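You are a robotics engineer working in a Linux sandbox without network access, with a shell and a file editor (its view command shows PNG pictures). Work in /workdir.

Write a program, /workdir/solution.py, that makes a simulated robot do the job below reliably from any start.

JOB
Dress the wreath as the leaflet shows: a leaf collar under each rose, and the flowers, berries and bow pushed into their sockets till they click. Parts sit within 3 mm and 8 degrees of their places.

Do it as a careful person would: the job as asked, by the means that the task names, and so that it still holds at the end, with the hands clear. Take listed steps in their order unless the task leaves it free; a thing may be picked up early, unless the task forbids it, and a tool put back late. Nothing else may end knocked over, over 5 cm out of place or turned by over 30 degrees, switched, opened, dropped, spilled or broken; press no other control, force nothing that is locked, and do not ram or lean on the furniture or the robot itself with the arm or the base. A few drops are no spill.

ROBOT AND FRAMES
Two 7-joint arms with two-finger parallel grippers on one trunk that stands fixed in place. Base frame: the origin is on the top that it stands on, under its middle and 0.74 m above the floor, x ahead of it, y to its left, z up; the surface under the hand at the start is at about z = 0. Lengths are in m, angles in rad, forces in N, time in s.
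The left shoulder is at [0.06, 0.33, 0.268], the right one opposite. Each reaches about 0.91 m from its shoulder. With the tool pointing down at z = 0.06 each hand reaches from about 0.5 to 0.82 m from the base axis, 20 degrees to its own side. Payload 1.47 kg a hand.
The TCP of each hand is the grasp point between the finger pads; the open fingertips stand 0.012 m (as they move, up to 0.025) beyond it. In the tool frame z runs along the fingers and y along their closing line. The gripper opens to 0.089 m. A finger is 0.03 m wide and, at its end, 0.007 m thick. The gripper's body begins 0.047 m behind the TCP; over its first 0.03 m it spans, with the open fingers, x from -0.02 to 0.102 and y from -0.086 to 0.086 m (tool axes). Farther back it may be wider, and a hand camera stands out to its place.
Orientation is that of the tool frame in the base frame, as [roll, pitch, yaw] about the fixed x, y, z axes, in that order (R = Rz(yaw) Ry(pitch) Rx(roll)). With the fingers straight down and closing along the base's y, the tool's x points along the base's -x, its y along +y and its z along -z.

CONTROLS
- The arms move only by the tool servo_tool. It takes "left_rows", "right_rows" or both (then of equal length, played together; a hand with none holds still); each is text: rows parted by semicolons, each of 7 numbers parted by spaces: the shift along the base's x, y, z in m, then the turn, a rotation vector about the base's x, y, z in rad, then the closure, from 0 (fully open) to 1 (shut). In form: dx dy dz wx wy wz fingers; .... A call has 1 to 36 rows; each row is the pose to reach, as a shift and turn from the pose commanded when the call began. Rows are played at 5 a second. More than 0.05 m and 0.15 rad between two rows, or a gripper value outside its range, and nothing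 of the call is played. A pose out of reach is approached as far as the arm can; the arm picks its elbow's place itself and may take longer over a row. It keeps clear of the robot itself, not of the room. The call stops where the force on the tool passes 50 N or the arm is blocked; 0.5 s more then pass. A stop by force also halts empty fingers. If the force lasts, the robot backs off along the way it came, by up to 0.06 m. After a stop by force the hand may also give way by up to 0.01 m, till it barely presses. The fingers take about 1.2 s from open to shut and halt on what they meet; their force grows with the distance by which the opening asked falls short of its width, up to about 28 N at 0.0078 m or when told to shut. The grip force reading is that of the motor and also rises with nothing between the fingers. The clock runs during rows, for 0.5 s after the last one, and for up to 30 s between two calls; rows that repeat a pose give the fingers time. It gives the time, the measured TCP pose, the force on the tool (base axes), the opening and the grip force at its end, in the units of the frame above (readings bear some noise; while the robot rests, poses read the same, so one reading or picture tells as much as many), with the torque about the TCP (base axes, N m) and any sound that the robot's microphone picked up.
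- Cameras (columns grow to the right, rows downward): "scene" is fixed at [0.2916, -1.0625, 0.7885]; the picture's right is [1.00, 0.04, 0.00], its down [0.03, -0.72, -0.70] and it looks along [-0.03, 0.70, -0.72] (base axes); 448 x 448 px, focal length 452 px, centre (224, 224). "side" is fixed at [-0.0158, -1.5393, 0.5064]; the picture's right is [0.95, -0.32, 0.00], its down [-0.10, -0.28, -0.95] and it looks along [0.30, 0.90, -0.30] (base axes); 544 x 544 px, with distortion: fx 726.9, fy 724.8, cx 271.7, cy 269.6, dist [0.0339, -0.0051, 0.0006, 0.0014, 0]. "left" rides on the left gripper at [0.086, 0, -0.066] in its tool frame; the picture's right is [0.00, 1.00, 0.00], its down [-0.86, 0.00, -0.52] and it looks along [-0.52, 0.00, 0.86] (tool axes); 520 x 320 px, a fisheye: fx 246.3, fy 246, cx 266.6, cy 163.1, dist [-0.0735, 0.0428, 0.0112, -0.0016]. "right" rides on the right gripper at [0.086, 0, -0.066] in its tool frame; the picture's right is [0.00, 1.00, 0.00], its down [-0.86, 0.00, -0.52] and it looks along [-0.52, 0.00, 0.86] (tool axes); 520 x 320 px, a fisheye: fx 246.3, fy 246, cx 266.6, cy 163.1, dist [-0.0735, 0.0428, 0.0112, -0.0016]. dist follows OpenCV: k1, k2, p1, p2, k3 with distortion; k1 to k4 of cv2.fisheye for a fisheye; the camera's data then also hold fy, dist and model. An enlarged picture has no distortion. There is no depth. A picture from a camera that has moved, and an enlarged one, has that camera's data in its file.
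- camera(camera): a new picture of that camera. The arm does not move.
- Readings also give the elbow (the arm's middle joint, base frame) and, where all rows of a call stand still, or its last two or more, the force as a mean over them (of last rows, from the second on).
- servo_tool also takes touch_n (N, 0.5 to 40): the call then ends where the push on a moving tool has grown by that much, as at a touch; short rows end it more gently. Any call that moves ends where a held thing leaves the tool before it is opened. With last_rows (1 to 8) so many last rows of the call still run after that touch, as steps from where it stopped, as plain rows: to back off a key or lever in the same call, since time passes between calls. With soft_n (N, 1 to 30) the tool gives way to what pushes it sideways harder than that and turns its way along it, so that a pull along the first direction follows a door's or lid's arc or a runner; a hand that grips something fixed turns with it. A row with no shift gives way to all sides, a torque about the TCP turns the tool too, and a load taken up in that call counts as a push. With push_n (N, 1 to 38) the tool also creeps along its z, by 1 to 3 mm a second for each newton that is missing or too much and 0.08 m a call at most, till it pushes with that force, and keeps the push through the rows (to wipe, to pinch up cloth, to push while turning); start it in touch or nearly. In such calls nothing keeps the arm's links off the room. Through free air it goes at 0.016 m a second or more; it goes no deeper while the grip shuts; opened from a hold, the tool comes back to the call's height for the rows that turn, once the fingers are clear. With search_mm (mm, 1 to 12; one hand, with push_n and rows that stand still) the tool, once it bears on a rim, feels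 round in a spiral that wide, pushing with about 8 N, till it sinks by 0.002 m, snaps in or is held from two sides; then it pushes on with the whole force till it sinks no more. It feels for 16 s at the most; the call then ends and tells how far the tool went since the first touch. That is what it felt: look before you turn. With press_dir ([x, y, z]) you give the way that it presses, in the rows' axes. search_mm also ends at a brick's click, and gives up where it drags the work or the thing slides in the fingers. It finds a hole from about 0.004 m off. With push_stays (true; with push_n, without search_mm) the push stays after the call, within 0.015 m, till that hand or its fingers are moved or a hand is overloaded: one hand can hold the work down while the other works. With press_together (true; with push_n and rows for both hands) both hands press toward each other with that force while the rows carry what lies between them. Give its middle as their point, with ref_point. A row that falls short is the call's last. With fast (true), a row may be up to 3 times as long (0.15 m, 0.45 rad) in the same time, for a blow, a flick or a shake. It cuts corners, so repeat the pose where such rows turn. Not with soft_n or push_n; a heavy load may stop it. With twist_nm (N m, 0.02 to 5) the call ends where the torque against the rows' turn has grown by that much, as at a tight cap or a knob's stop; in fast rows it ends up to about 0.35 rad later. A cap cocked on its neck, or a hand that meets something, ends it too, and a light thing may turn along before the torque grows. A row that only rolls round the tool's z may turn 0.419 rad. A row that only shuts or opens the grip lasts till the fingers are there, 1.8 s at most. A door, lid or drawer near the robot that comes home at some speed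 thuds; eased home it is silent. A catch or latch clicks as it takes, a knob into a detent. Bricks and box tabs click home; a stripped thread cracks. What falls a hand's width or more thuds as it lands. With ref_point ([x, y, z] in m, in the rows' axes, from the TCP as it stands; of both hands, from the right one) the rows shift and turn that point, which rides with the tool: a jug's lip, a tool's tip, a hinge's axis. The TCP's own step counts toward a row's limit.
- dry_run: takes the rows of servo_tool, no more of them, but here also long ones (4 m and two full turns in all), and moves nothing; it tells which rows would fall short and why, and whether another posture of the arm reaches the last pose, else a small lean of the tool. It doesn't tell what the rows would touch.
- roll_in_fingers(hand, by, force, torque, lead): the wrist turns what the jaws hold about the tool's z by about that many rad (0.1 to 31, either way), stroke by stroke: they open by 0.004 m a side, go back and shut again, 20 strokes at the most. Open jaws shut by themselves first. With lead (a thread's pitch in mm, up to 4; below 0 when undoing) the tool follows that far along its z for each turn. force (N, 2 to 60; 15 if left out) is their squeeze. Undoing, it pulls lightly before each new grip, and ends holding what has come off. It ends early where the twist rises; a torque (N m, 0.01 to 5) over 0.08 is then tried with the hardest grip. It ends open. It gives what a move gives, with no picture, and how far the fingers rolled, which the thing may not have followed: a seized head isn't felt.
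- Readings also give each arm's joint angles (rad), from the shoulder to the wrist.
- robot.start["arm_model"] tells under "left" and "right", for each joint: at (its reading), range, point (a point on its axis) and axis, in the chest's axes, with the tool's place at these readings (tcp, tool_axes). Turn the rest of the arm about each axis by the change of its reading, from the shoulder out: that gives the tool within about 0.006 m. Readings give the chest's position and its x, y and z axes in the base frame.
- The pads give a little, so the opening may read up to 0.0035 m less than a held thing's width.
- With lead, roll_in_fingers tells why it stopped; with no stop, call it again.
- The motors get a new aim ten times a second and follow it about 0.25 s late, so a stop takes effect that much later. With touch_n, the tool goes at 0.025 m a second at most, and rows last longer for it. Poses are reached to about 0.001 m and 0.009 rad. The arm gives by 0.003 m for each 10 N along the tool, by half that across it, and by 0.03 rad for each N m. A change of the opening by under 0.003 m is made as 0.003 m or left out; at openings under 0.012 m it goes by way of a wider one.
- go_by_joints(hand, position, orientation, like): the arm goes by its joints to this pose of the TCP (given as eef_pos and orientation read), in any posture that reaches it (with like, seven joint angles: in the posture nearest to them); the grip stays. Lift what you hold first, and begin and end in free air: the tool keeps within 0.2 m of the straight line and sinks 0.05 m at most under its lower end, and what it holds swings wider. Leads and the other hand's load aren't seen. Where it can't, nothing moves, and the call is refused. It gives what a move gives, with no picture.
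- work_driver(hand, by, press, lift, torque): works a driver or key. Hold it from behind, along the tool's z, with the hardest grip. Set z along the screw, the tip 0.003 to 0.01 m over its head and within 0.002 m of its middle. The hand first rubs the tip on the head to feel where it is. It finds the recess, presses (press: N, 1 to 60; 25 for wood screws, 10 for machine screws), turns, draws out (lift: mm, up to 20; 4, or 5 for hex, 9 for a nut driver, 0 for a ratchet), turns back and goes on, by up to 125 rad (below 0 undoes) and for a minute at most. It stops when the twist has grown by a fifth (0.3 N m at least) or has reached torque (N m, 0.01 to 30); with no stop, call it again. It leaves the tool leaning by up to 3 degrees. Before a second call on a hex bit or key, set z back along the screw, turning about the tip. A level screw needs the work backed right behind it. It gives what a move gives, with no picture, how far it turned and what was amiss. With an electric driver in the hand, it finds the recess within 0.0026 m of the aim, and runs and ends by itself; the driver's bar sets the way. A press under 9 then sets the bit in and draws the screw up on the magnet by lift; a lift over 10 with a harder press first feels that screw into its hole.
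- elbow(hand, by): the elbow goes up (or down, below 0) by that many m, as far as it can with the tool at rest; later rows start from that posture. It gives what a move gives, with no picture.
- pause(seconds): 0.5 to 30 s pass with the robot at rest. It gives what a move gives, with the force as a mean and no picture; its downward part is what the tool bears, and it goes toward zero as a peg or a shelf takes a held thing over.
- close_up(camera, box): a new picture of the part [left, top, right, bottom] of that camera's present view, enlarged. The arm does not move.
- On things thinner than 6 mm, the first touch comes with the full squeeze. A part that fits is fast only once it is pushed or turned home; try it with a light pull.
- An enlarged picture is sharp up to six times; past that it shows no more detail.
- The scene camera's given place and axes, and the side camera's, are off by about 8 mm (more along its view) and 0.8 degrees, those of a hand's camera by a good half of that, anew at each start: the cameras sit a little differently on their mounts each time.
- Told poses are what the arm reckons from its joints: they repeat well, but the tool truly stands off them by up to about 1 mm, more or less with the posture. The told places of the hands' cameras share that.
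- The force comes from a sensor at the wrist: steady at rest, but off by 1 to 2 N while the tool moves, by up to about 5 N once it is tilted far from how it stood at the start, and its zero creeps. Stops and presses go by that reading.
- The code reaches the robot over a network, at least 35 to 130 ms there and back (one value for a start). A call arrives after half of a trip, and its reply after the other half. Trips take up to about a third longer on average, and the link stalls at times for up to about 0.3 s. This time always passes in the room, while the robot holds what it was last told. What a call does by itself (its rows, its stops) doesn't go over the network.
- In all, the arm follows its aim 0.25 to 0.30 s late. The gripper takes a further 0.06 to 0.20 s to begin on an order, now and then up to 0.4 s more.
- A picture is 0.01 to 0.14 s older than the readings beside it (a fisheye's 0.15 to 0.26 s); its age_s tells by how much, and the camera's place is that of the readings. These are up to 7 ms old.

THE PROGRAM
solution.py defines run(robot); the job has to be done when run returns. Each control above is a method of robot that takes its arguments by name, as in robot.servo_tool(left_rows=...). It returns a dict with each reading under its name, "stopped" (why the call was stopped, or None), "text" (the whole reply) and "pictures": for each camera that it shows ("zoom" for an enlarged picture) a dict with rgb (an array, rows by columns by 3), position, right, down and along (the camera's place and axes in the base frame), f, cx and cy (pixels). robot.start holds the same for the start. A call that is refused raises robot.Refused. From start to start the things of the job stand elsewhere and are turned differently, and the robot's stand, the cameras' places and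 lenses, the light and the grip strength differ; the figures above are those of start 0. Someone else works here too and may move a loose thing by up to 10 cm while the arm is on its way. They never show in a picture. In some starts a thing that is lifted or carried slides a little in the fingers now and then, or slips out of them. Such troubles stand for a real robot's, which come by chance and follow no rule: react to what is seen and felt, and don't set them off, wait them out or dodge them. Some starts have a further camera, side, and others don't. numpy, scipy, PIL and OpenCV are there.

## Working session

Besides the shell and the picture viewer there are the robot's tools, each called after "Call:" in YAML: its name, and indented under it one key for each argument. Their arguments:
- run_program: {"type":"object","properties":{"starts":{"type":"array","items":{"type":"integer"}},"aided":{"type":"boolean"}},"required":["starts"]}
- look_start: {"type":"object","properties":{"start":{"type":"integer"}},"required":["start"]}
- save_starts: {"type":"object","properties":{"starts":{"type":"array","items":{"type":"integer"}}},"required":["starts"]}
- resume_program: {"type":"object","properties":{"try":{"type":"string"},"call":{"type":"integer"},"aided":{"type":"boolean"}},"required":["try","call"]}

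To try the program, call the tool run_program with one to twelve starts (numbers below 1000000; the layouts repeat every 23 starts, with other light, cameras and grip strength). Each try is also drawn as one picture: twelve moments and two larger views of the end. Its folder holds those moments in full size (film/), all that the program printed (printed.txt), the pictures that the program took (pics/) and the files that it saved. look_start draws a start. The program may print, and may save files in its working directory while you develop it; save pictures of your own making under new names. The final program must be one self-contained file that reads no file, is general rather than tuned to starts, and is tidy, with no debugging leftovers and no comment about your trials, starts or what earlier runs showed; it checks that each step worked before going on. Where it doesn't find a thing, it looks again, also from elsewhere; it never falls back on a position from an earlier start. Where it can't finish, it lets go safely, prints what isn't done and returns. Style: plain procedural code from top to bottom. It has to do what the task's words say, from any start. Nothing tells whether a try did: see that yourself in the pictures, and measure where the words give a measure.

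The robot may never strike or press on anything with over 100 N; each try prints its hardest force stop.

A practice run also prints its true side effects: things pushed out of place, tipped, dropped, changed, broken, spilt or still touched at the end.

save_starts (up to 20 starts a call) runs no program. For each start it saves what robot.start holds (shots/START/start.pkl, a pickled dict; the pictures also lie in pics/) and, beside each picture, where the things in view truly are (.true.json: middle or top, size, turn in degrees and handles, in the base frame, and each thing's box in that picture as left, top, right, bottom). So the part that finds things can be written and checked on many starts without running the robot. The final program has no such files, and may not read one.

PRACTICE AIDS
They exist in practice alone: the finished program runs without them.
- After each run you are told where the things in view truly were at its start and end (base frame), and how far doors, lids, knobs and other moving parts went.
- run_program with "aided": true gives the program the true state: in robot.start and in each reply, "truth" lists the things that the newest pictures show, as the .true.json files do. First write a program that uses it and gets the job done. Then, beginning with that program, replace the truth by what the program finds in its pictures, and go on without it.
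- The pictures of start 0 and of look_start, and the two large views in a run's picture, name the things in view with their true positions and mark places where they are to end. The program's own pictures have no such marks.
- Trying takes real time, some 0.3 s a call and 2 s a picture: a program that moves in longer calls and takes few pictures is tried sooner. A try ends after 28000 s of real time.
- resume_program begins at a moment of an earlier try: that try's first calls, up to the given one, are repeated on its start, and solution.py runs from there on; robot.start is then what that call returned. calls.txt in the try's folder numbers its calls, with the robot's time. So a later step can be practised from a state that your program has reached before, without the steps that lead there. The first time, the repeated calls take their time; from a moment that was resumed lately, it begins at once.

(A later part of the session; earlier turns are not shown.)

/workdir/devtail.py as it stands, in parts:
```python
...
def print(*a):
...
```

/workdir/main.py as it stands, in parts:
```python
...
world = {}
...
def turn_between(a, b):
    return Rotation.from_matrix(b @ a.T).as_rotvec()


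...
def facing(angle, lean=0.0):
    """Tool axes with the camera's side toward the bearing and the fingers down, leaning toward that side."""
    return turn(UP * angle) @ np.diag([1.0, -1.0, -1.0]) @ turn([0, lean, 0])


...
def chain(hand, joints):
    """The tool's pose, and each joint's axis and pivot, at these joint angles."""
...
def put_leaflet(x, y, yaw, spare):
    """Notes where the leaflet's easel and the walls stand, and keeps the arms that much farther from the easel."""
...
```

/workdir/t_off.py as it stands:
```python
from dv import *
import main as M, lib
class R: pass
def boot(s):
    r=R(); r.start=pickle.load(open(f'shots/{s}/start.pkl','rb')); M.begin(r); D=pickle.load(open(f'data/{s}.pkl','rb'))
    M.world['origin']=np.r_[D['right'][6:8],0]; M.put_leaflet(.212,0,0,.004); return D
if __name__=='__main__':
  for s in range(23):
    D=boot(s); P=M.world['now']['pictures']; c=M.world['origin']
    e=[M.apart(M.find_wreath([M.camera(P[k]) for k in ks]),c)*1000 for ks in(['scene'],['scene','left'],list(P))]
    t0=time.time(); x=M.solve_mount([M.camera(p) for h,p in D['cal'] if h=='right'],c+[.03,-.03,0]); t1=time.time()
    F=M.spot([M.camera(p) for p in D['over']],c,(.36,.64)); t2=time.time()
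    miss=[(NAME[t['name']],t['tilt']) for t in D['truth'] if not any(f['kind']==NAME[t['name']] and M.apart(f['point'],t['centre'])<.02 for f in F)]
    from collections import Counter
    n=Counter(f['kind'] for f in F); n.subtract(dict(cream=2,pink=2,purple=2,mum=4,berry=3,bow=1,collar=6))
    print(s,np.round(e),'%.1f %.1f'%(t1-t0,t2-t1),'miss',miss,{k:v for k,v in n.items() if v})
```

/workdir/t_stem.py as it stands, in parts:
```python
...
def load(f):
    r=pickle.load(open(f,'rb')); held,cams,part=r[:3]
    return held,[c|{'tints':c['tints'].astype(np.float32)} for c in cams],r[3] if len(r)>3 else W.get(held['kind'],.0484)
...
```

```bash
cd /workdir && echo "=== 0"; awk '/cream/{f=1} f' runs/022_start0/out.txt | grep -v "sight\|check\|reached" | tail -62 | cut -c1-220
```

```text
=== 0
#536    grasp lean 2 askew 0 room 10.8
#541    width 0.0488 [0.0, -0.5, -0.1]
#563    measured pink moved [-0.5 -0.   0.5] turned [-1.  2.  0.] contrast [0.75 0.79 0.76] aside [-2.5   0.25]
#567    socket 10 lean 2
#568    probe [0. 0.] height 0.8
#569    push 10 height -0.5 True
#571 pink in socket 10 at 816 s
#571 purple [ 531.8 -496.9   34. ] 0deg 0.68 0
#584    look right ['purple [ 551.8 -488.9   11. ] 179deg 1.18', 'mum [ 469.3 -411.4   37.6] 11deg 1.15', 'collar [ 561.5 -488.9    3.3] 82deg -0.04']
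#587    grasp lean 31 askew 150 room 2.6
#592    width 0.0484 [-0.4, -0.8, -0.2]
#607    refused right [0.319 0.011 0.158] [0.88 0.87 0.   1.12 0.08 2.2  0.07] it found no way there; nothing moved
#608    refused right [0.31  0.006 0.15 ] [ 0.9   0.81  0.04  1.23 -0.01  2.12  0.02] it found no way there; nothing moved
#609    refused right [ 0.303 -0.001  0.144] [ 0.94  0.75  0.04  1.35 -0.08  2.04 -0.03] it found no way there; nothing moved
#610    refused right [ 0.328 -0.043  0.136] [ 1.02  0.47  0.04  1.78 -0.39  1.69 -0.13] it found no way there; nothing moved
#620    refused right [ 0.357 -0.062  0.147] [ 1.04  0.35  0.    1.93 -0.51  1.55 -0.16] it found no way there; nothing moved
#621    refused right [ 0.401 -0.073  0.159] [ 0.95  0.27  0.04  2.01 -0.68  1.44 -0.13] it found no way there; nothing moved
#623    refused right [0.319 0.028 0.173] [ 1.08  0.82  0.    1.14 -0.23  2.15  2.88] it found no way there; nothing moved
#624    refused right [0.329 0.049 0.123] [ 1.16  0.89  0.    1.18 -0.38  2.    2.75] it found no way there; nothing moved
#625    refused right [0.324 0.048 0.123] [ 1.24  0.76  0.    1.42 -0.51  1.84  2.65] it found no way there; nothing moved
#626    refused right [0.319 0.046 0.123] [ 1.31  0.62  0.    1.66 -0.64  1.67  2.57] it found no way there; nothing moved
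#650    laid down, lean 52, tilt 98, height 28.9
#652 purple [ 301.5 -713.1   34.5] 2deg 1.07 0
#668    look right ['purple [ 300.9 -713.    34. ] 1deg 1.11', 'berry [ 221.7 -659.5   35.7] 1deg 0.78']
#671    grasp lean 9 askew 10 room 12.7
#676    width 0.0472 [0.0, -0.7, -0.9]
#698    measured purple moved [ 1.3 -0.  -5.5] turned [-0.  2. -0.] contrast [0.62 0.6  0.87] aside [-2.25  0.75]
#702    socket 2 lean 8
#703    probe [0. 0.] height 0.8
#704    push 10 height -0.7 True
#706 purple in socket 2 at 998 s
#706 purple [328.5  29.6  28.8] 0deg 1.00 1
#721    look right ['cream [310.9  37.5  30.1] 85deg 0.44', 'purple [411.2  19.1  32.3] 47deg 0.85']
#721 purple [411.2  19.1  32.3] 47deg 0.85 0
#733    look right ['cream [310.9  36.1  33.1] 82deg 0.56', 'purple [411.2  19.   32. ] 47deg 0.97', 'mum [469.9 -69.9  37.2] 6deg 0.95']
#736    grasp lean 27 askew 20 room 7.3
#741    width 0.0472 [0.1, -0.4, -0.4]
#760    measured purple moved [0.6 0.1 0.5] turned [-1.  1.  1.] contrast [0.79 0.87 0.53] aside [-2.5   0.75]
#763    socket 12 lean 21
#764    probe [0. 0.] height 1.1
#765    push 10 height -0.2 True
#767 purple in socket 12 at 1085 s
#767 cream [310.9  36.1  33.1] 82deg 0.56 2
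#780    look right ['cream [309.9  37.4  30.6] 84deg 0.41', 'mum [189.6 -69.9  36. ] 14deg 0.35']
#784    grasp lean 34 askew 50 room 8.2
#787 cream [309.9  37.4  30.6] 84deg 0.41 3
#801    look right ['cream [309.4  37.6  30.6] 83deg 0.23']
#822    survey 6 [('cream', 0.54, -0.45), ('cream', 0.53, -0.41), ('cream', 0.52, -0.05), ('cream', 0.31, 0.04), ('purple', 0.25, -0.33), ('mum', 0.21, -0.45), ('mum', 0.47, -0.41), ('mum', 0.47, -0.07), ('mum', 0.19, -0
#822 cream [ 534.8 -411.4   34. ] 0deg 0.62 0
#835    look right ['mum [ 469.  -410.9   38. ] 5deg 1.20']
#835 cream [521.3 -54.4  34. ] 0deg 0.54 0
#847    look right ['mum [469.5 -70.7  37. ] 7deg 1.15']
#867    survey 6 [('cream', 0.53, -0.45), ('cream', 0.53, -0.37), ('purple', 0.25, -0.33), ('purple', 0.26, -0.15), ('mum', 0.2, -0.45), ('mum', 0.47, -0.41), ('mum', 0.19, -0.07), ('mum', 0.47, -0.07), ('berry', 0.22, -
#867 cream [ 533.3 -373.9   34. ] 0deg 0.57 0
#879    look right ['mum [ 469.1 -410.3   37.5] 4deg 1.19']
#879 cream [ 530.3 -447.4   34. ] 0deg 0.60 0
#891    look right ['mum [ 468.8 -410.7   37. ] 10deg 1.13']
#910    survey 6 [('cream', 0.52, -0.06), ('purple', 0.25, -0.15), ('mum', 0.2, -0.45), ('mum', 0.47, -0.41), ('mum', 0.19, -0.07), ('mum', 0.47, -0.07), ('berry', 0.22, -0.66), ('berry', 0.31, -0.57), ('berry', 0.41, -0
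#910 cream [522.8 -55.9  34. ] 0deg 0.65 1
#923    look right ['mum [469.8 -70.8  37. ] 5deg 1.15']
#943    survey 6 [('pink', 0.36, -0.33), ('purple', 0.25, -0.32), ('mum', 0.2, -0.45), ('mum', 0.47, -0.41), ('mum', 0.19, -0.07), ('mum', 0.47, -0.07), ('berry', 0.22, -0.66), ('berry', 0.31, -0.57), ('berry', 0.41, -0.
#947 Not done: cream at socket 8, bow at socket 0, berry at socket 3, berry at socket 7, berry at socket 11, mum at socket 1, mum at socket 5, mum at socket 9, mum at socket 13
```

```bash
cd /workdir && for s in 3 10; do echo "=== $s"; grep -v "sight\|check\|reached" runs/022_start$s/out.txt | tail -32 | cut -c1-220; done
```

```text
=== 3
#708 berry [ 294.2 -640.1   37.2] 5deg 0.93 0
#708 mum [469.4 -70.   36.8] 8deg 0.81 0
#717    look left ['cream [ 555.3 -110.6   10.5] 28deg 0.42', 'cream [553.5 -43.3  15.9] 37deg 0.30', 'mum [469.8 -70.2  37. ] 5deg 1.14']
#717 mum [189.4 -69.9  37.6] 6deg 1.09 0
#717 mum [ 222.2 -446.7   36.5] 1deg 0.91 0
#717 mum [ 485.9 -464.7   35. ] 2deg 0.90 0
#717 berry [326.8  30.5  28.1] 51deg 0.93 1
#721    refused left [ 0.34  -0.022  0.153] [ 0.9   0.03  0.    2.24 -0.    0.88 -0.42] it found no way there; nothing moved
#721 berry [ 240.7 -556.    24.9] 134deg 1.34 1
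#721 berry [ 294.2 -640.1   37.2] 5deg 0.93 1
#721 mum [469.8 -70.2  37. ] 5deg 1.14 1
#731    look left ['pink [ 366.8 -117.    66.1] 3deg 0.88', 'mum [469.6 -69.8  37.7] 8deg 1.16']
#731 mum [189.4 -69.9  37.6] 6deg 1.09 1
#731 mum [ 222.2 -446.7   36.5] 1deg 0.91 1
#731 mum [ 485.9 -464.7   35. ] 2deg 0.90 1
#731 berry [326.8  30.5  28.1] 51deg 0.93 2
#734 berry [ 240.7 -556.    24.9] 134deg 1.34 2
#734 berry [ 294.2 -640.1   37.2] 5deg 0.93 2
#734 mum [469.6 -69.8  37.7] 8deg 1.16 2
#743    look left ['cream [ 558.3 -123.     5.5] 23deg 0.38', 'cream [553.3 -42.9  14.5] 37deg 0.20', 'mum [470.  -70.1  37. ] 7deg 1.14']
#743 mum [189.4 -69.9  37.6] 6deg 1.09 2
#743 mum [ 222.2 -446.7   36.5] 1deg 0.91 2
#743 mum [ 485.9 -464.7   35. ] 2deg 0.90 2
#743 berry [326.8  30.5  28.1] 51deg 0.93 3
#747    refused left [ 0.339 -0.022  0.153] [ 0.9   0.03  0.    2.24 -0.    0.88 -0.44] it found no way there; nothing moved
#747 berry [ 240.7 -556.    24.9] 134deg 1.34 3
#747 berry [ 294.2 -640.1   37.2] 5deg 0.93 3
#747 mum [470.  -70.1  37. ] 7deg 1.14 3
#757    look left ['pink [ 367.  -116.7   66.1] 3deg 0.88', 'mum [469.7 -70.1  37.3] 5deg 1.15']
#757 mum [189.4 -69.9  37.6] 6deg 1.09 3
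#757 mum [ 222.2 -446.7   36.5] 1deg 0.91 3
#757 mum [ 485.9 -464.7   35. ] 2deg 0.90 3
=== 10
#545    grasp lean 1 askew 0 room 11.7
#550    width 0.0476 [0.2, -0.2, -0.1]
#571    measured purple moved [-0.6 -0.   0.7] turned [-1.  1. -0.] contrast [0.78 0.81 0.83] aside [0.   0.75]
#575    socket 12 lean 2
#576    probe [0. 0.] height 1.1
#577    push 10 height -0.1 True
#579 purple in socket 12 at 850 s
#579 bow [ 137.4 -506.1   34. ] 0deg 0.59 0
#593    look right ['mum [ 216.6 -624.3   36. ] 5deg 0.58', 'bow [ 137.4 -526.7   29.5] 22deg 1.50', 'bow [ 137.6 -526.8   29.6] 22deg 1.49']
#596    grasp lean 24 askew 10 room 5.4
#601    width 0.0133 [1.2, -0.7, -0.1]
#609    laid down, lean 11, tilt 1, height 0.3
#611 bow [330.1  29.4  29. ] 0deg 1.00 0
#626    look right ['bow [316.6  25.9  38.6] 23deg 1.40', 'bow [316.6  26.1  38.9] 24deg 1.39']
#629    grasp lean 38 askew 30 room 9.8
#633    no grip 0.0299
#635 berry [ 253.4 -460.4   36.9] 2deg 0.90 0
#649    look right ['berry [ 253.4 -460.4   36. ] 1deg 0.96']
#652    grasp lean 9 askew 10 room 14.5
#655 berry [ 361.5 -614.1   23.5] 178deg 1.41 0
#669    look right ['berry [ 264.3 -720.1   27.5] 2deg 0.68', 'berry [ 361.6 -613.4   23.5] 180deg 1.56', 'collar [ 370.4 -611.2   10.4] 89deg -0.18']
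#672    grasp lean 30 askew 150 room 6.4
#677    width 0.0388 [0.9, -0.4, 0.0]
#686    laid down, lean 63, tilt 87, height -3.1
#688 berry [430.1  69.2  29. ] 0deg 1.00 0
#698    look left ['cream [489.6 -50.6  30. ] 8deg 0.34', 'berry [424.4  67.1  27.4] 89deg 0.91']
#698 berry [ 264.3 -720.1   27.5] 2deg 0.68 0
#698 mum [469.4 -70.6  37.7] 8deg 0.93 0
#707    look left ['purple [ 376.8 -132.5   18. ] 154deg 0.22', 'mum [469.9 -70.3  36.3] 2deg 1.11']
#710    grasp lean 2 askew 0 room 16.7
#715    width 0.0408 [-0.4, -0.1, 2.6]
#718 Not done: bow at socket 0, berry at socket 3, berry at socket 7, berry at socket 11, mum at socket 1, mum at socket 5, mum at socket 9, mum at socket 13
```

```bash
cd /workdir && cat > lg.sh <<'EOF'
#!/bin/bash
# usage: lg.sh run_startS from to
awk -v a="$2" -v b="$3" '/^#[0-9]+ /{n=substr($1,2)+0} n>=a && n<=b' runs/$1/log.txt | grep -v " pause \| close_up " | sed -e 's/dress>do_step>//; s/fetch>//' -e 's/ T \[[^]]*\]//' -e "s/'orientation': \[[^]]*\], //; s/'hand': //; s/'position': //; s/0\.00000/0/g; s/_rows//" | cut -c1-${4:-220}
EOF
chmod +x lg.sh; ./lg.sh 022_start10 684 690; ./lg.sh 022_start10 714 718; echo; ./lg.sh 022_start3 700 709; echo;  ./lg.sh 022_start0 600 607
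```

```text
#684 1019.1 lay_down>travel dry_run {'right': '2 rows, last 0 0 -0.07866 0 0 0 1.00000'}
#685 1021.6 lay_down>travel servo_tool {'right': '5 rows, last 0 0 -0.04866 0 0 0 1.00000'}
    right pos [0.4193, 0.0874, 0.0671] rpy [3.138, -1.101, -1.042] F [3.6, -1.5, -1.0] w 0.0388 q [1.213, 1.044, -0.03, 1.157, -0.77, 1.744, 2.433]
#686 1024.6 lay_down servo_tool {'right': '12 rows, last 0 0 -0.03300 0 0 0 1.00000', 'touch_n': 3}
    right pos [0.4201, 0.0878, 0.0341] rpy [3.138, -1.101, -1.042] F [3.3, -1.5, -0.8] w 0.0388 q [1.213, 1.117, -0.033, 1.122, -0.763, 1.716, 2.456]
  >>>    laid down, lean 63, tilt 87, height -3.1
#687 1026.1 lay_down>let_go>grip>shift servo_tool {'right': '2 rows, last 0 0 0 0 0 0 0.43694'}
    right pos [0.4201, 0.0878, 0.0341] rpy [3.138, -1.101, -1.042] F [3.1, -1.4, -0.9] w 0.0496 q [1.213, 1.117, -0.033, 1.122, -0.763, 1.716, 2.456]
#688 1028.6 lay_down>let_go servo_tool {'right': '9 rows, last -0.05403 0.09358 0.05500 0 0 0 0.43694'}
    right pos [0.38, 0.1535, 0.0742] rpy [3.142, -1.098, -1.047] F [3.0, -1.3, -1.2] w 0.0496 q [1.367, 1.464, -0.328, 0.405, -0.506, 2.021, 2.199]
    | right hand out of reach, approached as far as the arm can: row 7 (row 7: the arm is stretched; short by 0.008 m and 0.0 rad)
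  >>> berry [430.1  69.2  29. ] 0deg 1.00 0
#689 1030.1 sight>open_wide servo_tool {'right': '4 rows, last 0 0 0.04055 0 0 0 0'}
    right pos [0.3797, 0.1537, 0.1142] rpy [3.142, -1.098, -1.047] F [3.2, -1.7, -1.1] w 0.0884 q [1.41, 1.344, -0.401, 0.538, -0.463, 2.002, 2.169]
  >>>    sight 3 None
  >>>    sight 3 None
  >>>    sight 3 None
#690 1032.7 look>look>views_of>travel>go go_by_joints {'left', [0.476, 0.043, 0.154], 'like': [0.603, 0.203, 0.0, 2.016, 0.0, 0.922, 0.08]}
    left pos [0.4763, 0.0429, 0.1539] rpy [-3.141, 0.005, -0.523] F [-0.2, -0.5, 0.1] w 0.0887 q [0.564, 0.202, 0.042, 2.012, -0.009, 0.932, 0.087]
#714 1068.1 pick servo_tool {'left': '12 rows, last -0.00001 -0.00210 -0.05500 0 0 0 0.41441', 'touch_n': 4}
    left pos [0.4699, -0.0693, 0.0516] rpy [3.142, 0.044, 1.566] F [0.3, -0.6, -0.1] w 0.052 q [0.778, 0.546, -0.016, 1.834, 0.059, 0.731, 2.286]
  >>>    reached [ 0.2 -0.1  0.4]
#715 1070.0 pick>grip>shift servo_tool {'left': '2 rows, last 0 0 0 0 0 0 1.00000'}
    left pos [0.4697, -0.0692, 0.0519] rpy [-3.138, 0.037, 1.565] F [-0.4, -0.1, 2.6] w 0.0408 q [0.78, 0.55, -0.017, 1.829, 0.058, 0.742, 2.29]
  >>>    width 0.0408 [-0.4, -0.1, 2.6]
#716 1071.5 pick>shift servo_tool {'left': '4 rows, last 0 0 0.03000 0 0 0 1.00000'}
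    left pos [0.4692, -0.0696, 0.0808] rpy [-3.138, 0.037, 1.565] F [0.1, -0.6, -0.1] w 0.0408 q [0.784, 0.496, -0.021, 1.819, 0.054, 0.805, 2.293]
#717 1073.0 lay_down>travel servo_tool {'left': '3 rows, last 0 0 0.05223 0 0 0 1.00000'}
    left pos [0.4689, -0.0691, 0.1331] rpy [-3.138, 0.037, 1.565] F [0.1, -0.8, 0.0] w 0.0408 q [0.785, 0.415, -0.024, 1.777, 0.049, 0.927, 2.3]
#718 1078.0 travel>go go_by_joints {'left', [0.54, 0.24, 0.539], 'like': [0.183, -0.018, 0.0, 1.242, 0.005, 1.618, -0.016]}
    left pos [0.5395, 0.2411, 0.5393] rpy [-3.14, -0.302, -0.199] F [-0.6, -1.2, -0.3] w 0.0408 q [0.279, -0.019, -0.096, 1.239, 0.002, 1.62, -0.016]
  >>> Not done: bow at socket 0, berry at socket 3, berry at socket 7, berry at socket 11, mum at socket 1, mum at socket 5, mum at socket 9, mum at socket 13

#700 1056.2 lay_down>let_go>grip>shift servo_tool {'right': '2 rows, last 0 0 0 0 0 0 0.43694'}
    right pos [0.3254, 0.0496, 0.0341] rpy [3.132, -1.099, -1.304] F [-0.7, -0.8, 0.6] w 0.0505 q [1.251, 1.018, -0.007, 1.281, -0.525, 1.826, 2.697]
#701 1058.5 lay_down>let_go servo_tool {'right': '9 rows, last -0.02797 0.10438 0.05500 0 0 0 0.43694'}
    right pos [0.3035, 0.1276, 0.0759] rpy [3.138, -1.098, -1.304] F [-0.8, -1.3, 1.1] w 0.0505 q [1.354, 1.466, -0.086, 0.346, -0.52, 2.276, 2.466]
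    | right hand out of reach, approached as far as the arm can: row 7 (row 7: the arm is stretched; short by 0.004 m and 0.0 rad)
  >>> berry [330.4  30.   29.1] 0deg 1.00 0
#702 1060.0 sight>open_wide servo_tool {'right': '4 rows, last 0 0 0.03892 0 0 0 0'}
    right pos [0.3039, 0.1269, 0.1145] rpy [3.14, -1.098, -1.304] F [-1.0, -0.9, 0.7] w 0.0887 q [1.372, 1.318, -0.127, 0.51, -0.489, 2.253, 2.461]
  >>>    sight 3 None
  >>>    sight 3 None
  >>>    sight 3 None
#703 1063.2 look>look>views_of>travel>go go_by_joints {'left', [0.377, 0.003, 0.154], 'like': [0.801, 0.047, 0.0, 2.215, -0.0, 0.88, 0.277]}
    left pos [0.3778, 0.0036, 0.1544] rpy [-3.142, 0.0, -0.518] F [0.5, 0.3, -0.4] w 0.0887 q [0.532, 0.047, 0.267, 2.213, -0.016, 0.885, 0.291]
#706 1066.0 look>look>views_of>travel>go go_by_joints {'left', [0.357, -0.017, 0.154], 'like': [0.862, 0.051, 0.0, 2.21, -0.0, 0.88, -0.185]}
    left pos [0.3576, -0.0166, 0.1541] rpy [-3.142, 0.0, -1.047] F [0.4, 1.1, -0.4] w 0.0887 q [0.855, 0.049, 0.005, 2.208, 0.0, 0.885, -0.185]
  >>>    look left ['berry [326.8  30.5  28.1] 51deg 0.93']
  >>> berry [ 240.7 -556.    24.9] 134deg 1.34 0
  >>>    sight 3 None
  >>>    sight 3 None
  >>>    sight 3 None
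  >>> berry [ 294.2 -640.1   37.2] 5deg 0.93 0
  >>>    sight 3 None
  >>>    sight 3 None
  >>>    sight 3 None
  >>> mum [469.4 -70.   36.8] 8deg 0.81 0
  >>>    sight 1 None
  >>>    sight 1 None
  >>>    sight 1 None
#709 1077.6 look>look>views_of>travel>go go_by_joints {'left', [0.423, -0.097, 0.154], 'like': [0.867, 0.372, 0.0, 1.778, -0.0, 0.992, -1.751]}
    left pos [0.4235, -0.0967, 0.1536] rpy [3.139, -0.002, -2.618] F [0.3, 0.4, -0.9] w 0.0887 q [0.827, 0.372, 0.042, 1.773, -0.017, 0.998, -1.742]

#600 862.6 lay_down>travel servo_tool {'right': '5 rows, last 0 0 -0.05227 0 0 0 1.00000'}
    right pos [0.3451, 0.04, 0.0821] rpy [3.126, -1.117, -2.597] F [-0.9, -3.3, 31.7] w 0.0476 q [0.735, 1.251, 0.093, 0.702, 0.225, 2.267, -2.819]
#601 863.6 lay_down>travel servo_tool {'right': '2 rows, last 0 0 0.03822 0 0 0 1.00000'}
    right pos [0.345, 0.0392, 0.1063] rpy [-3.14, -1.101, -2.616] F [-0.1, -0.2, -0.3] w 0.0476 q [0.73, 1.173, 0.099, 0.77, 0.222, 2.262, -2.805]
#602 864.8 lay_down>travel>go go_by_joints {'right', [0.347, 0.035, 0.121], 'like': [0.676, 0.986, 0.0, 1.072, 0.429, 2.104, -2.716]}
    right pos [0.347, 0.0348, 0.1211] rpy [3.135, -1.101, -2.873] F [0.0, -0.5, -0.4] w 0.0476 q [0.627, 0.986, 0.087, 1.077, 0.384, 2.089, -2.684]
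#603 864.8 lay_down>travel dry_run {'right': '2 rows, last 0 0 -0.08227 0 0 0 1.00000'}
#604 866.5 lay_down>travel servo_tool {'right': '5 rows, last 0 0 -0.05227 0 0 0 1.00000'}
    right pos [0.3472, 0.0371, 0.0814] rpy [3.122, -1.12, -2.859] F [-2.6, -4.6, 32.5] w 0.0472 q [0.644, 1.08, 0.063, 1.031, 0.391, 2.065, -2.717]
#605 867.5 lay_down>travel servo_tool {'right': '2 rows, last 0 0 0.03889 0 0 0 1.00000'}
    right pos [0.3474, 0.0344, 0.1064] rpy [-3.136, -1.1, -2.887] F [0.1, -0.5, -0.3] w 0.0472 q [0.639, 1.005, 0.068, 1.082, 0.387, 2.066, -2.697]
#606 868.7 lay_down>travel>go go_by_joints {'right', [0.332, 0.015, 0.171], 'like': [0.666, 0.806, 0.0, 1.243, 0.423, 2.116, -2.717]}
    right pos [0.3312, 0.015, 0.171] rpy [-3.14, -1.098, -2.883] F [0.2, -0.2, -0.2] w 0.0472 q [0.613, 0.805, 0.086, 1.248, 0.389, 2.1, -2.684]
  >>>    refused right [0.319 0.011 0.158] [0.88 0.87 0.   1.12 0.08 2.2  0.07] it found no way there; nothing moved
  >>>    refused right [0.31  0.006 0.15 ] [ 0.9   0.81  0.04  1.23 -0.01  2.12  0.02] it found no way there; nothing moved
  >>>    refused right [ 0.303 -0.001  0.144] [ 0.94  0.75  0.04  1.35 -0.08  2.04 -0.03] it found no way there; nothing moved
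  >>>    refused right [ 0.328 -0.043  0.136] [ 1.02  0.47  0.04  1.78 -0.39  1.69 -0.13] it found no way there; nothing moved
```

```bash
cd /workdir && sed -n '1,400p' runs/022_start0/out.txt | grep -n "" | sed -n '58,112p' | cut -c1-250
```

```text
58:#231    look right ['collar [143.4 172.8  15.9] 12deg 1.02']
59:#234    grasp lean 0 askew 11 room 5.9
60:#237    check 1.23 [0. 0. 0.]
61:#238    reached [0.1 0.3 0. ]
62:#239    width 0.0232 [0.3, -0.4, 0.3]
63:#242    lost the collar [0.353 0.028 0.133]
64:#242    socket 8 lean 12
65:#252    look right ['collar [346.1  38.7  18.6] 0deg 0.98']
66:#252 collar [346.1  38.7  18.6] 0deg 0.98 0
67:#255    sight 8 [-0.1 -0.3  0. ]
68:#264    look right ['collar [346.1  38.6  18.2] 0deg 0.96']
69:#267    grasp lean 0 askew 0 room 5.2
70:#270    check 0.0 [102. 102.   0.]
71:#270 collar [346.1  38.6  18.2] 0deg 0.96 1
72:#274    sight 8 [-0.5 -0.2  0. ]
73:#283    look right ['collar [288.  101.9  18.5] 0deg 0.97']
74:#283 collar [288.  101.9  18.5] 0deg 0.97 0
75:#286    sight 8 [-0.  -0.1  0. ]
76:#295    look right ['collar [288.7 102.1  18.1] 1deg 0.97']
77:#298    grasp lean 1 askew 0 room 4.9
78:#301    check 1.03 [0. 0. 0.]
79:#302    reached [ 0.4 -0.3 -0.4]
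80:#303    width 0.0224 [0.3, -0.3, 1.2]
81:#308    socket 8 lean 0
82:#309    probe [0. 0.] height 14.4
83:#311    probe [1.5 0. ] height 15.4
84:#313    probe [-0.7  1.3] height 13.9
85:#315    probe [-0.8 -1.3] height 14.8
86:#317    probe [0.8 1.3] height 14.3
87:#319    probe [-1.5  0. ] height -0.7
88:#321 collar in socket 8 at 476 s
89:#321 cream [ 387.8 -574.9   34. ] 0deg 0.76 0
90:#325    sight 6 [-1.4 -0.1  0. ]
91:#334    look right ['cream [ 378.3 -569.9   45.5] 2deg 1.10', 'pink [ 402.3 -650.6   42.8] 1deg 1.01', 'pink [ 394.5 -503.9   42. ] 2deg 0.92', 'purple [ 394.5 -503.4   42.1] 1deg 0.06', 'berry [ 307.8 -575.4   35. ] 5deg 0.90']
92:#337    grasp lean 2 askew 0 room 13.2
93:#340    check 0.97 [ 0.2 -1.   0. ]
94:#341    reached [ 0.4 -0.   0.6]
95:#342    width 0.0472 [-0.3, -0.6, 0.1]
96:#364    measured cream moved [-0.6  0.4  1. ] turned [-1.  1. -0.] contrast [0.79 0.82 0.8 ] aside [-2.5  0.5]
97:#368    socket 6 lean 1
98:#369    probe [0. 0.] height 0.8
99:#370    push 10 height -0.5 True
100:#372 cream in socket 6 at 543 s
101:#372 cream [ 479.3 -711.4   34. ] 0deg 0.75 0
102:#376    sight 8 [-1.3 -0.4  0. ]
103:#385    look right ['cream [ 481.  -716.9   33.5] 1deg 1.12', 'pink [ 401.4 -650.4   42.7] 0deg 0.95', 'berry [ 400.3 -652.5   40. ] 58deg 0.05']
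104:#388    grasp lean 1 askew 0 room 10.4
105:#391    check 1.11 [-0.5 -0.8  0. ]
106:#392    reached [-0.4  0.  -0.4]
107:#393    width 0.0476 [-0.2, -0.8, 0.3]
108:#410    lost the cream [0.406 0.145 0.144]
109:#421    look right ['cream [464.1  78.6  19.5] 180deg 0.88']
110:#421 cream [464.1  78.6  19.5] 180deg 0.88 0
111:#424    sight 8 [-0.8 -0.5  0. ]
112:#433    look right ['cream [463.4  78.2  18.7] 179deg 0.84']
```

```bash
cd /workdir && grep -v "sight\|check\|reached\|probe\|push\|width" runs/022_start15/out.txt | awk '/purple in socket 12/{f=1} f' | cut -c1-200 | head -90
```

```text
#591 purple in socket 12 at 822 s
#591 bow [ 146.  -578.4   34.7] 36deg 0.95 0
#605    look right ['mum [ 162.5 -487.9   36. ] 4deg 1.11', 'berry [ 234.  -694.9   36.3] 2deg 0.30', 'bow [ 146.5 -579.1   36.7] 34deg 1.24', 'bow [ 146.5 -579.    36.5] 33deg 1.24']
#608    grasp lean 34 askew 0 room 11.1
#621    laid down, lean 0, tilt 0, height 0.7
#623 bow [331.3  31.5  29.2] 0deg 1.00 0
#638    look right ['bow [318.1  26.8  38.5] 24deg 1.37', 'bow [318.   26.8  38.4] 24deg 1.37']
#641    grasp lean 38 askew 30 room 9.7
#645    no grip 0.03
#647 berry [ 138.6 -247.5   34. ] 0deg 0.80 0
#662    look right ['berry [ 137.1 -249.9   27. ] 5deg 1.02']
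#692    grasp lean 34 askew 30 room 1.8
#710    measured berry moved [0.1 0.2 0.8] turned [-2. -6. -1.] contrast [0.69 0.69 0.83] aside [-0.5  -0.25]
#716    laid down, lean 34, tilt 2, height -1.2
#718 berry [431.4  71.2  29.2] 0deg 1.00 0
#719 berry [ 273.3 -437.8   36.9] 6deg 0.97 0
#719 berry [ 234.6 -694.    36. ] 2deg 0.97 0
#719 mum [470.  -68.5  37. ] 5deg 1.07 0
#719 mum [139.6 -34.5  27. ] 5deg 0.95 0
#729    look right ['mum [140.2 -34.8  26.5] 2deg 1.12']
#732    grasp lean 20 askew 20 room 13.1
#737    no grip 0.0
#739 mum [ 471.6 -411.    34. ] 0deg 0.83 0
#753    look right ['pink [ 367.2 -362.5   65. ] 4deg 0.84', 'mum [ 471.1 -409.5   37. ] 5deg 1.12', 'berry [ 371.2 -379.2   30.9] 136deg 0.86']
#756    grasp lean 15 askew 20 room 14.4
#774    measured mum moved [-0.5  0.2 -0.5] turned [ 1. -2. -0.] contrast [0.56 0.78 0.55] aside [-0.5 -0.5]
#778    socket 1 lean 18
#793 mum in socket 1 at 1110 s
#793 berry [ 371.2 -379.2   30.9] 136deg 0.86 0
#806    look right ['berry [ 272.9 -437.2   36.8] 1deg 0.96', 'berry [ 355.2 -379.1   27.5] 155deg 0.85']
#818    look left ['berry [ 273.1 -436.4   37.3] 5deg 0.96', 'berry [ 352.9 -348.9   29.8] 137deg 1.11']
#818 berry [ 352.9 -348.9   29.8] 137deg 1.11 0
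#833    look right ['pink [ 271.7 -346.8   52.4] 86deg 0.28', 'berry [ 272.6 -437.1   36. ] 1deg 0.96']
#833 mum [ 162.5 -487.9   36. ] 4deg 1.11 0
#846    look right ['mum [ 162.4 -486.9   35.2] 4deg 1.15', 'berry [ 273.  -438.4   37. ] 2deg 0.97']
#849    grasp lean 16 askew 20 room 11.9
#868    measured mum moved [-0.6  0.5 -0.6] turned [1. 3. 0.] contrast [0.58 0.54 0.76] aside [-0.75 -0.75]
#872    socket 5 lean 18
#876 mum in socket 5 at 1256 s
#876 bow [318.   26.8  38.4] 24deg 1.37 1
#890    look right ['berry [431.5  72.4  36.5] 1deg 0.99', 'bow [318.8  26.4  38.6] 24deg 1.44', 'bow [318.7  26.3  38.7] 24deg 1.44']
#893    grasp lean 38 askew 30 room 10.0
#897    no grip 0.03
#899 berry [431.5  72.4  36.5] 1deg 0.99 1
#915    look right ['cream [318.7  45.3  19.3] 121deg 0.17', 'berry [431.5  72.9  35.8] 1deg 1.00']
#918    grasp lean 1 askew 0 room 15.9
#935    measured berry moved [1.  0.1 0.6] turned [ 1. -1.  0.] contrast [0.57 0.76 0.57] aside [-0.5 -0.5]
#939    socket 3 lean 2
#943 berry in socket 3 at 1364 s
#943 berry [ 273.  -438.4   37. ] 2deg 0.97 1
#958    look right ['berry [ 273.  -437.4   36. ] 1deg 1.02', 'berry [ 315.  -367.7   58.5] 6deg 1.03', 'berry [ 314.  -367.6   58.7] 9deg 1.03']
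#961    grasp lean 1 askew 0 room 12.4
#978    measured berry moved [1.3 0.5 0.5] turned [ 1. -1.  0.] contrast [0.58 0.76 0.58] aside [-0.5 -0.5]
#981    socket 7 lean 2
#985 berry in socket 7 at 1429 s
#985 berry [ 234.6 -694.    36. ] 2deg 0.97 1
#999    look right ['berry [ 234.2 -694.7   36.1] 1deg 0.99']
#1002    grasp lean 1 askew 0 room 16.7
#1020    measured berry moved [ 0.  -0.2  0.7] turned [-0. -0. -0.] contrast [0.55 0.75 0.57] aside [-0.5  -0.75]
#1023    socket 11 lean 0
#1027 berry in socket 11 at 1491 s
#1027 mum [470.  -68.5  37. ] 5deg 1.07 1
#1040    look right ['mum [470.7 -69.   37.4] 2deg 1.15', 'berry [ 379.4 -100.2   32.1] 126deg 0.77']
#1043    grasp lean 2 askew 0 room 17.6
#1059    measured mum moved [ 0.8 -0.1  0.1] turned [-0.  0. -0.] contrast [0.54 0.77 0.54] aside [-0.5  -0.75]
#1062    socket 9 lean 1
#1066 mum in socket 9 at 1551 s
#1066 mum [140.2 -34.8  26.5] 2deg 1.12 1
#1080    look right []
#1080 bow [318.7  26.3  38.7] 24deg 1.44 2
#1094    look right ['bow [319.4  25.7  38.3] 23deg 1.42', 'bow [319.3  25.5  38.5] 23deg 1.42']
#1097    grasp lean 38 askew 30 room 9.8
#1101    no grip 0.03
#1103 bow [319.3  25.5  38.5] 23deg 1.42 3
#1118    look right ['bow [319.9  24.8  38.6] 23deg 1.37', 'bow [319.9  24.7  38.6] 23deg 1.37']
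#1121    grasp lean 37 askew 30 room 10.1
#1125    no grip 0.03
#1149    survey 6 [('pink', 0.38, -0.34), ('mum', 0.43, -0.31), ('bow', 0.32, 0.0)]
#1149 mum [ 431.1 -307.5   34. ] 0deg 0.58 0
#1161    look right ['berry [ 361.  -347.9   27.1] 139deg 0.81', 'berry [ 461.1 -237.6   58.5] 8deg 0.92']
#1180    survey 6 [('pink', 0.37, -0.34), ('purple', 0.25, -0.32), ('mum', 0.43, -0.32), ('berry', 0.37, -0.36), ('berry', 0.29, -0.35), ('berry', 0.48, -0.25), ('bow', 0.31, 0.04)]
#1180 mum [ 426.6 -316.5   34. ] 0deg 0.77 1
#1193    look right ['berry [ 381.2 -377.2   31.7] 128deg 0.71', 'berry [ 461.2 -237.2   58.8] 18deg 0.91']
#1212    survey 6 [('pink', 0.36, -0.34), ('purple', 0.27, -0.32), ('mum', 0.45, -0.16), ('berry', 0.31, -0.35), ('berry', 0.37, -0.34), ('berry', 0.37, -0.11), ('bow', 0.32, 0.0), ('bow', 0.31, 0.04)
#1212 mum [ 446.1 -159.    34. ] 0deg 0.55 0
#1224    look right ['pink [ 368.6 -114.5   66. ] 10deg 0.78', 'berry [ 363.7 -124.5   19.6] 125deg 0.68']
#1244    survey 6 [('pink', 0.37, -0.33), ('purple', 0.26, -0.32), ('mum', 0.43, -0.31), ('mum', 0.43, -0.16), ('berry', 0.38, -0.36), ('berry', 0.37, -0.11), ('bow', 0.31, 0.04)]
#1244 mum [ 426.6 -159.    34. ] 0deg 0.71 1
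#1256    look right ['pink [ 368.7 -113.8   64.3] 12deg 0.90', 'berry [ 342.1 -119.7   26. ] 143deg 0.77']
#1256 mum [ 426.6 -312.    34. ] 0deg 0.63 2
```

```bash
cd /workdir && ./lg.sh 022_start15 730 739; cat t_plan.py | head -40; python - <<'EOF'
import pickle,numpy as np
np.set_printoptions(precision=3,suppress=True,linewidth=150)
w=pickle.load(open('runs/022_start2/ck_702.pkl','rb'))
a=w['arms']['right']
for k in a: print(k, np.array(a[k]))
EOF
```

```text
#730 1019.7 pick>travel>go go_by_joints {'right', [0.159, -0.033, 0.12], 'like': [1.072, -0.22, 0.0, 2.6, 0.35, 0.977, -2.27]}
    right pos [0.1594, -0.0324, 0.1201] rpy [-3.108, -0.346, 3.101] F [-0.3, -1.0, 0.5] w 0.0887 q [1.059, -0.215, 0.007, 2.597, 0.356, 0.979, -2.272]
#731 1019.7 pick>travel dry_run {'right': '2 rows, last -0.01955 -0.00122 -0.07859 0 0 0 0'}
#732 1020.9 pick>travel servo_tool {'right': '3 rows, last 0 0 -0.02359 0 0 0 0'}
    right pos [0.1582, -0.0333, 0.0963] rpy [-3.112, -0.342, 3.107] F [-0.3, -0.9, 0.2] w 0.0887 q [1.066, -0.162, 0.012, 2.627, 0.379, 0.899, -2.304]
  >>>    grasp lean 20 askew 20 room 13.1
#733 1022.5 pick>grip>shift servo_tool {'right': '2 rows, last 0 0 0 0 0 0 0.41441'}
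    right pos [0.1592, -0.0332, 0.0964] rpy [-3.112, -0.342, 3.107] F [-0.6, -0.8, 0.5] w 0.052 q [1.066, -0.161, 0.01, 2.625, 0.379, 0.899, -2.306]
  >>>    check 1.34 [1.8 0.3 0. ]
#736 1026.6 pick servo_tool {'right': '12 rows, last -0.01955 -0.00122 -0.05500 0 0 0 0.41441', 'touch_n': 4}
    right pos [0.1391, -0.0348, 0.041] rpy [-3.11, -0.344, 3.107] F [-0.4, -0.7, 0.4] w 0.052 q [1.103, -0.021, 0.051, 2.686, 0.487, 0.698, -2.368]
  >>>    reached [-0.1 -0.5 -0.5]
#737 1028.4 pick>grip>shift servo_tool {'right': '2 rows, last 0 0 0 0 0 0 1.00000'}
    right pos [0.1392, -0.0348, 0.041] rpy [-3.11, -0.342, 3.107] F [-0.5, -1.0, 0.4] w 0.0 q [1.103, -0.023, 0.051, 2.688, 0.489, 0.698, -2.368]
  >>>    no grip 0.0
#738 1030.2 pick>let_go>grip>shift servo_tool {'right': '2 rows, last 0 0 0 0 0 0 0.42568'}
    right pos [0.1392, -0.0348, 0.041] rpy [-3.11, -0.342, 3.107] F [-0.5, -1.0, 0.7] w 0.0515 q [1.105, -0.021, 0.052, 2.688, 0.489, 0.698, -2.368]
#739 1031.5 pick>let_go servo_tool {'right': '4 rows, last 0.01955 0.00122 0.05500 0 0 0 0.42568'}
    right pos [0.1595, -0.033, 0.0967] rpy [-3.112, -0.342, 3.108] F [-0.7, -0.7, 0.6] w 0.0515 q [1.052, -0.162, 0.023, 2.623, 0.38, 0.901, -2.309]
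  >>> mum [ 471.6 -411.    34. ] 0deg 0.83 0
from t_off import *
from main import *
D=boot(0); world['origin']=np.array([.33,-.24,0]); put_leaflet(.212,0,0,.004)
for k,kind in enumerate(LAYOUT):
    world['done']=[seated('collar',j) for j in range(14) if LAYOUT[j] in ROSES]+[seated(LAYOUT[j],j) for j in range(14) if j!=k and (LAYOUT[j] in ROSES or kind not in ROSES)]
    t=time.time(); out=[]
    for spin in (0,np.pi) if kind=='bow' else (0,):
      for askew in np.arange(-5,6)*np.pi/18:
        tool=facing(spin+np.pi/2,askew); part={'kind':kind,'point':np.zeros(3),'axes':np.eye(3)}
        if will_fit('right',gripped(part,-(fingertip(WIDTH[kind])-DEPTHS[kind][0])*tool[:,2],tool),k): out.append(round(np.degrees(askew)))
    print(k,kind,out,'%.1f'%(time.time()-t))
for hand in ('right','left'):
  for k in (2,4,6,8,10,12):
    world['done']=[seated('collar',j) for j in range(14) if LAYOUT[j] in ROSES and j!=k]; out=[]
    for askew in (0,.2,-.2):
        tool=facing(np.pi/2,askew); part={'kind':'collar','point':np.zeros(3),'axes':np.eye(3)}
        if will_fit(hand,gripped(part,-(fingertip(.024)-.004+.015*abs(askew))*tool[:,2],tool),k): out.append(askew)
    print(hand,k,out)
at [-1.386 -0.265 -0.14   1.966 -0.037  1.438  1.625]
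range [[-3.054  3.054]
 [-2.025  2.059]
 [-3.054  3.054]
 [-0.052  3.159]
 [-3.054  3.054]
 [-1.658  3.107]
 [-3.054  3.054]]
point [[ 0.06  -0.33   0.   ]
 [ 0.06  -0.33   0.   ]
 [ 0.046 -0.254  0.283]
 [ 0.048 -0.305  0.296]
 [ 0.064 -0.654  0.328]
 [ 0.064 -0.654  0.328]
 [ 0.068 -0.73   0.231]]
axis [[ 0.     0.     1.   ]
 [ 0.983  0.184  0.   ]
 [-0.048  0.258  0.965]
 [ 0.998  0.049  0.037]
 [ 0.053 -0.99  -0.132]
 [ 0.999  0.054 -0.   ]
 [-0.    -0.    -1.   ]]
slides [False False False False False False False]
tcp [ 0.068 -0.73   0.081]
tool_axes [[-1.  0.  0.]
 [ 0.  1. -0.]
 [-0. -0. -1.]]
```

```bash
cd /workdir && ls runs/022_start15/film | head -20
```

```text
00_0s.png
01_53s.png
02_104s.png
03_166s.png
04_258s.png
05_402s.png
06_651s.png
07_804s.png
08_993s.png
09_1239s.png
10_1525s.png
11_1844s.png
```

View /workdir/runs/022_start15/film.png

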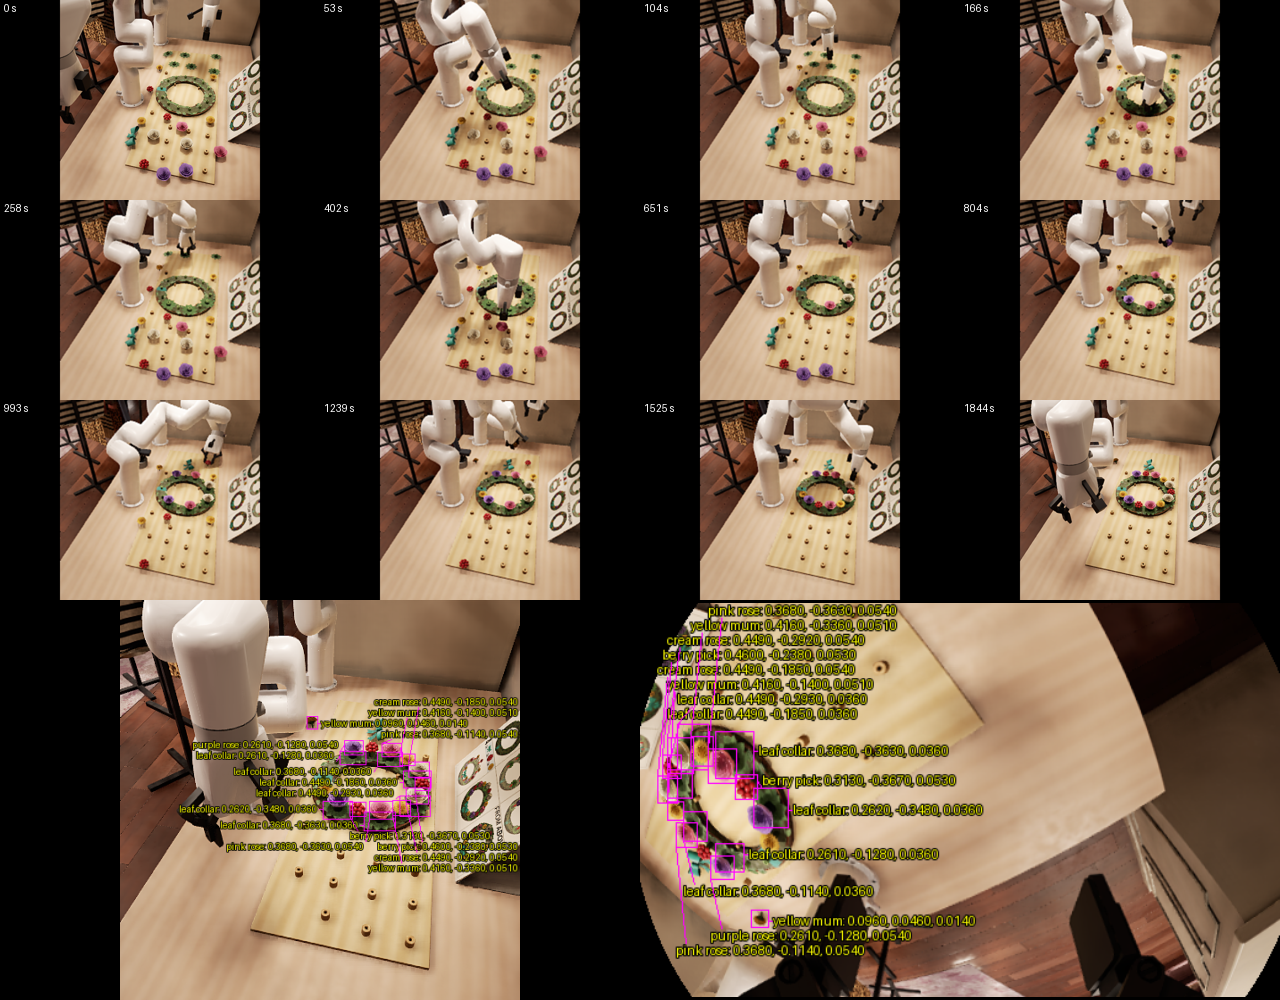

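```bash
cd /workdir && cat t_off.py && cat > t_ik.py <<'EOF'
from t_off import *
from main import *
D=boot(0); world['origin']=np.array([.33,-.24,0]); put_leaflet(.212,0,0,.004)
rng=np.random.default_rng(0)
low, high = np.transpose(world["arms"]['right']["range"])
def ik(hand,point,axes,q,lock):
    for _ in range(80):
        tcp, tool, spindles, pivots = chain(hand, q)
        error = np.r_[point - tcp, 0.3 * turn_between(tool, axes)]
        if np.linalg.norm(error) < 2e-4: return (q+np.pi)%(2*np.pi)-np.pi
        J = np.vstack([np.cross(spindles, tcp - pivots).T, 0.3 * spindles.T]) * (np.arange(7)!=lock)
        step = J.T @ np.linalg.solve(J @ J.T + 1e-4 * np.eye(6), error)
        q = q+step * min(1, 0.5 / abs(step).max())
for ang in (np.pi/2,-np.pi/2):
  for z in (0.05,0.15):
    print('cam toward',ang,'z',z)
    for j5 in (0,.5,1,1.5,2,2.5,2.9,-.5,-1,-1.5,-2,-2.5,-2.9):
        q=ik('right',np.array([.2,-.24,z]),facing(ang),np.array([.57,-.4,0,2.9,j5,0,0.]),4)
        if q is not None and ang>0: print('  ',q.round(2))
EOF
python t_ik.py
```

```text
from dv import *
import main as M, lib
class R: pass
def boot(s):
    r=R(); r.start=pickle.load(open(f'shots/{s}/start.pkl','rb')); M.begin(r); D=pickle.load(open(f'data/{s}.pkl','rb'))
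    M.world['origin']=np.r_[D['right'][6:8],0]; M.put_leaflet(.212,0,0,.004); return D
if __name__=='__main__':
  for s in range(23):
    D=boot(s); P=M.world['now']['pictures']; c=M.world['origin']
    e=[M.apart(M.find_wreath([M.camera(P[k]) for k in ks]),c)*1000 for ks in(['scene'],['scene','left'],list(P))]
    t0=time.time(); x=M.solve_mount([M.camera(p) for h,p in D['cal'] if h=='right'],c+[.03,-.03,0]); t1=time.time()
    F=M.spot([M.camera(p) for p in D['over']],c,(.36,.64)); t2=time.time()
    miss=[(NAME[t['name']],t['tilt']) for t in D['truth'] if not any(f['kind']==NAME[t['name']] and M.apart(f['point'],t['centre'])<.02 for f in F)]
    from collections import Counter
    n=Counter(f['kind'] for f in F); n.subtract(dict(cream=2,pink=2,purple=2,mum=4,berry=3,bow=1,collar=6))
    print(s,np.round(e),'%.1f %.1f'%(t1-t0,t2-t1),'miss',miss,{k:v for k,v in n.items() if v})
cam toward 1.5707963267948966 z 0.05
   [ 0.57 -0.96 -0.   -2.98  0.    0.8  -1.  ]
   [ 0.4  -0.98  0.45 -3.    0.5   0.86 -1.26]
   [ 0.11 -1.16  0.96 -3.05  1.    1.1  -1.55]
   [-0.2  -2.03  1.52 -3.11  1.5   2.03 -1.81]
   [ 2.23 -0.93 -1.26  2.96  2.   -0.99 -2.68]
   [-1.23  0.38  2.08  2.85  2.5  -0.58  3.01]
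   [-1.76  0.18  2.44  2.8   2.9  -0.49  2.47]
   [ 0.75 -0.98 -0.45 -3.   -0.5   0.86 -0.74]
   [ 1.03 -1.15 -0.96 -3.05 -1.    1.1  -0.45]
   [ 1.34 -2.03 -1.52 -3.11 -1.5   2.03 -0.19]
   [-1.09 -0.93  1.26  2.96 -2.   -1.    0.68]
   [-0.77 -0.39  1.06  2.85 -2.5  -0.58  1.28]
   [-0.25 -0.17  0.71  2.8  -2.9  -0.49  1.81]
cam toward 1.5707963267948966 z 0.15
   [ 0.57 -1.24  0.    3.08  0.    1.31 -1.  ]
   [ 0.06 -1.36  0.51  3.05  0.5   1.44 -1.47]
   [ 1.89 -0.82 -0.82  2.76  2.5  -1.11 -3.13]
   [ 1.17 -0.48 -0.42  2.69  2.9  -0.9   2.51]
   [ 1.08 -1.36 -0.51  3.05 -0.5   1.44 -0.53]
   [-0.75 -0.82  0.82  2.76 -2.5  -1.11  1.13]
   [-0.03 -0.48  0.42  2.69 -2.9  -0.9   1.77]
cam toward -1.5707963267948966 z 0.05
cam toward -1.5707963267948966 z 0.15
```

```bash
cd /workdir && ls runs/022_start2/pics | sed -n '1,4p'; grep -n "close_up" runs/022_start2/log.txt | awk -F'[#: ]' '$3>725 && $3<830 {printf "%s ", $3}'; echo; ls runs/022_start2/pics | grep png | awk -F_ '$1>725 && $1<830' | tr '\n' ' '
```

```text
000_left.json
000_left.png
000_right.json
000_right.png
730 736 742 754 760 766 771 781 787 793 798 814 818 821 824 
734_zoom.png 739_zoom.png 744_zoom.png 747_zoom.png 760_zoom.png 765_zoom.png 768_zoom.png 771_zoom.png 777_zoom.png 788_zoom.png 795_zoom.png 801_zoom.png 813_zoom.png 819_zoom.png 825_zoom.png 
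```

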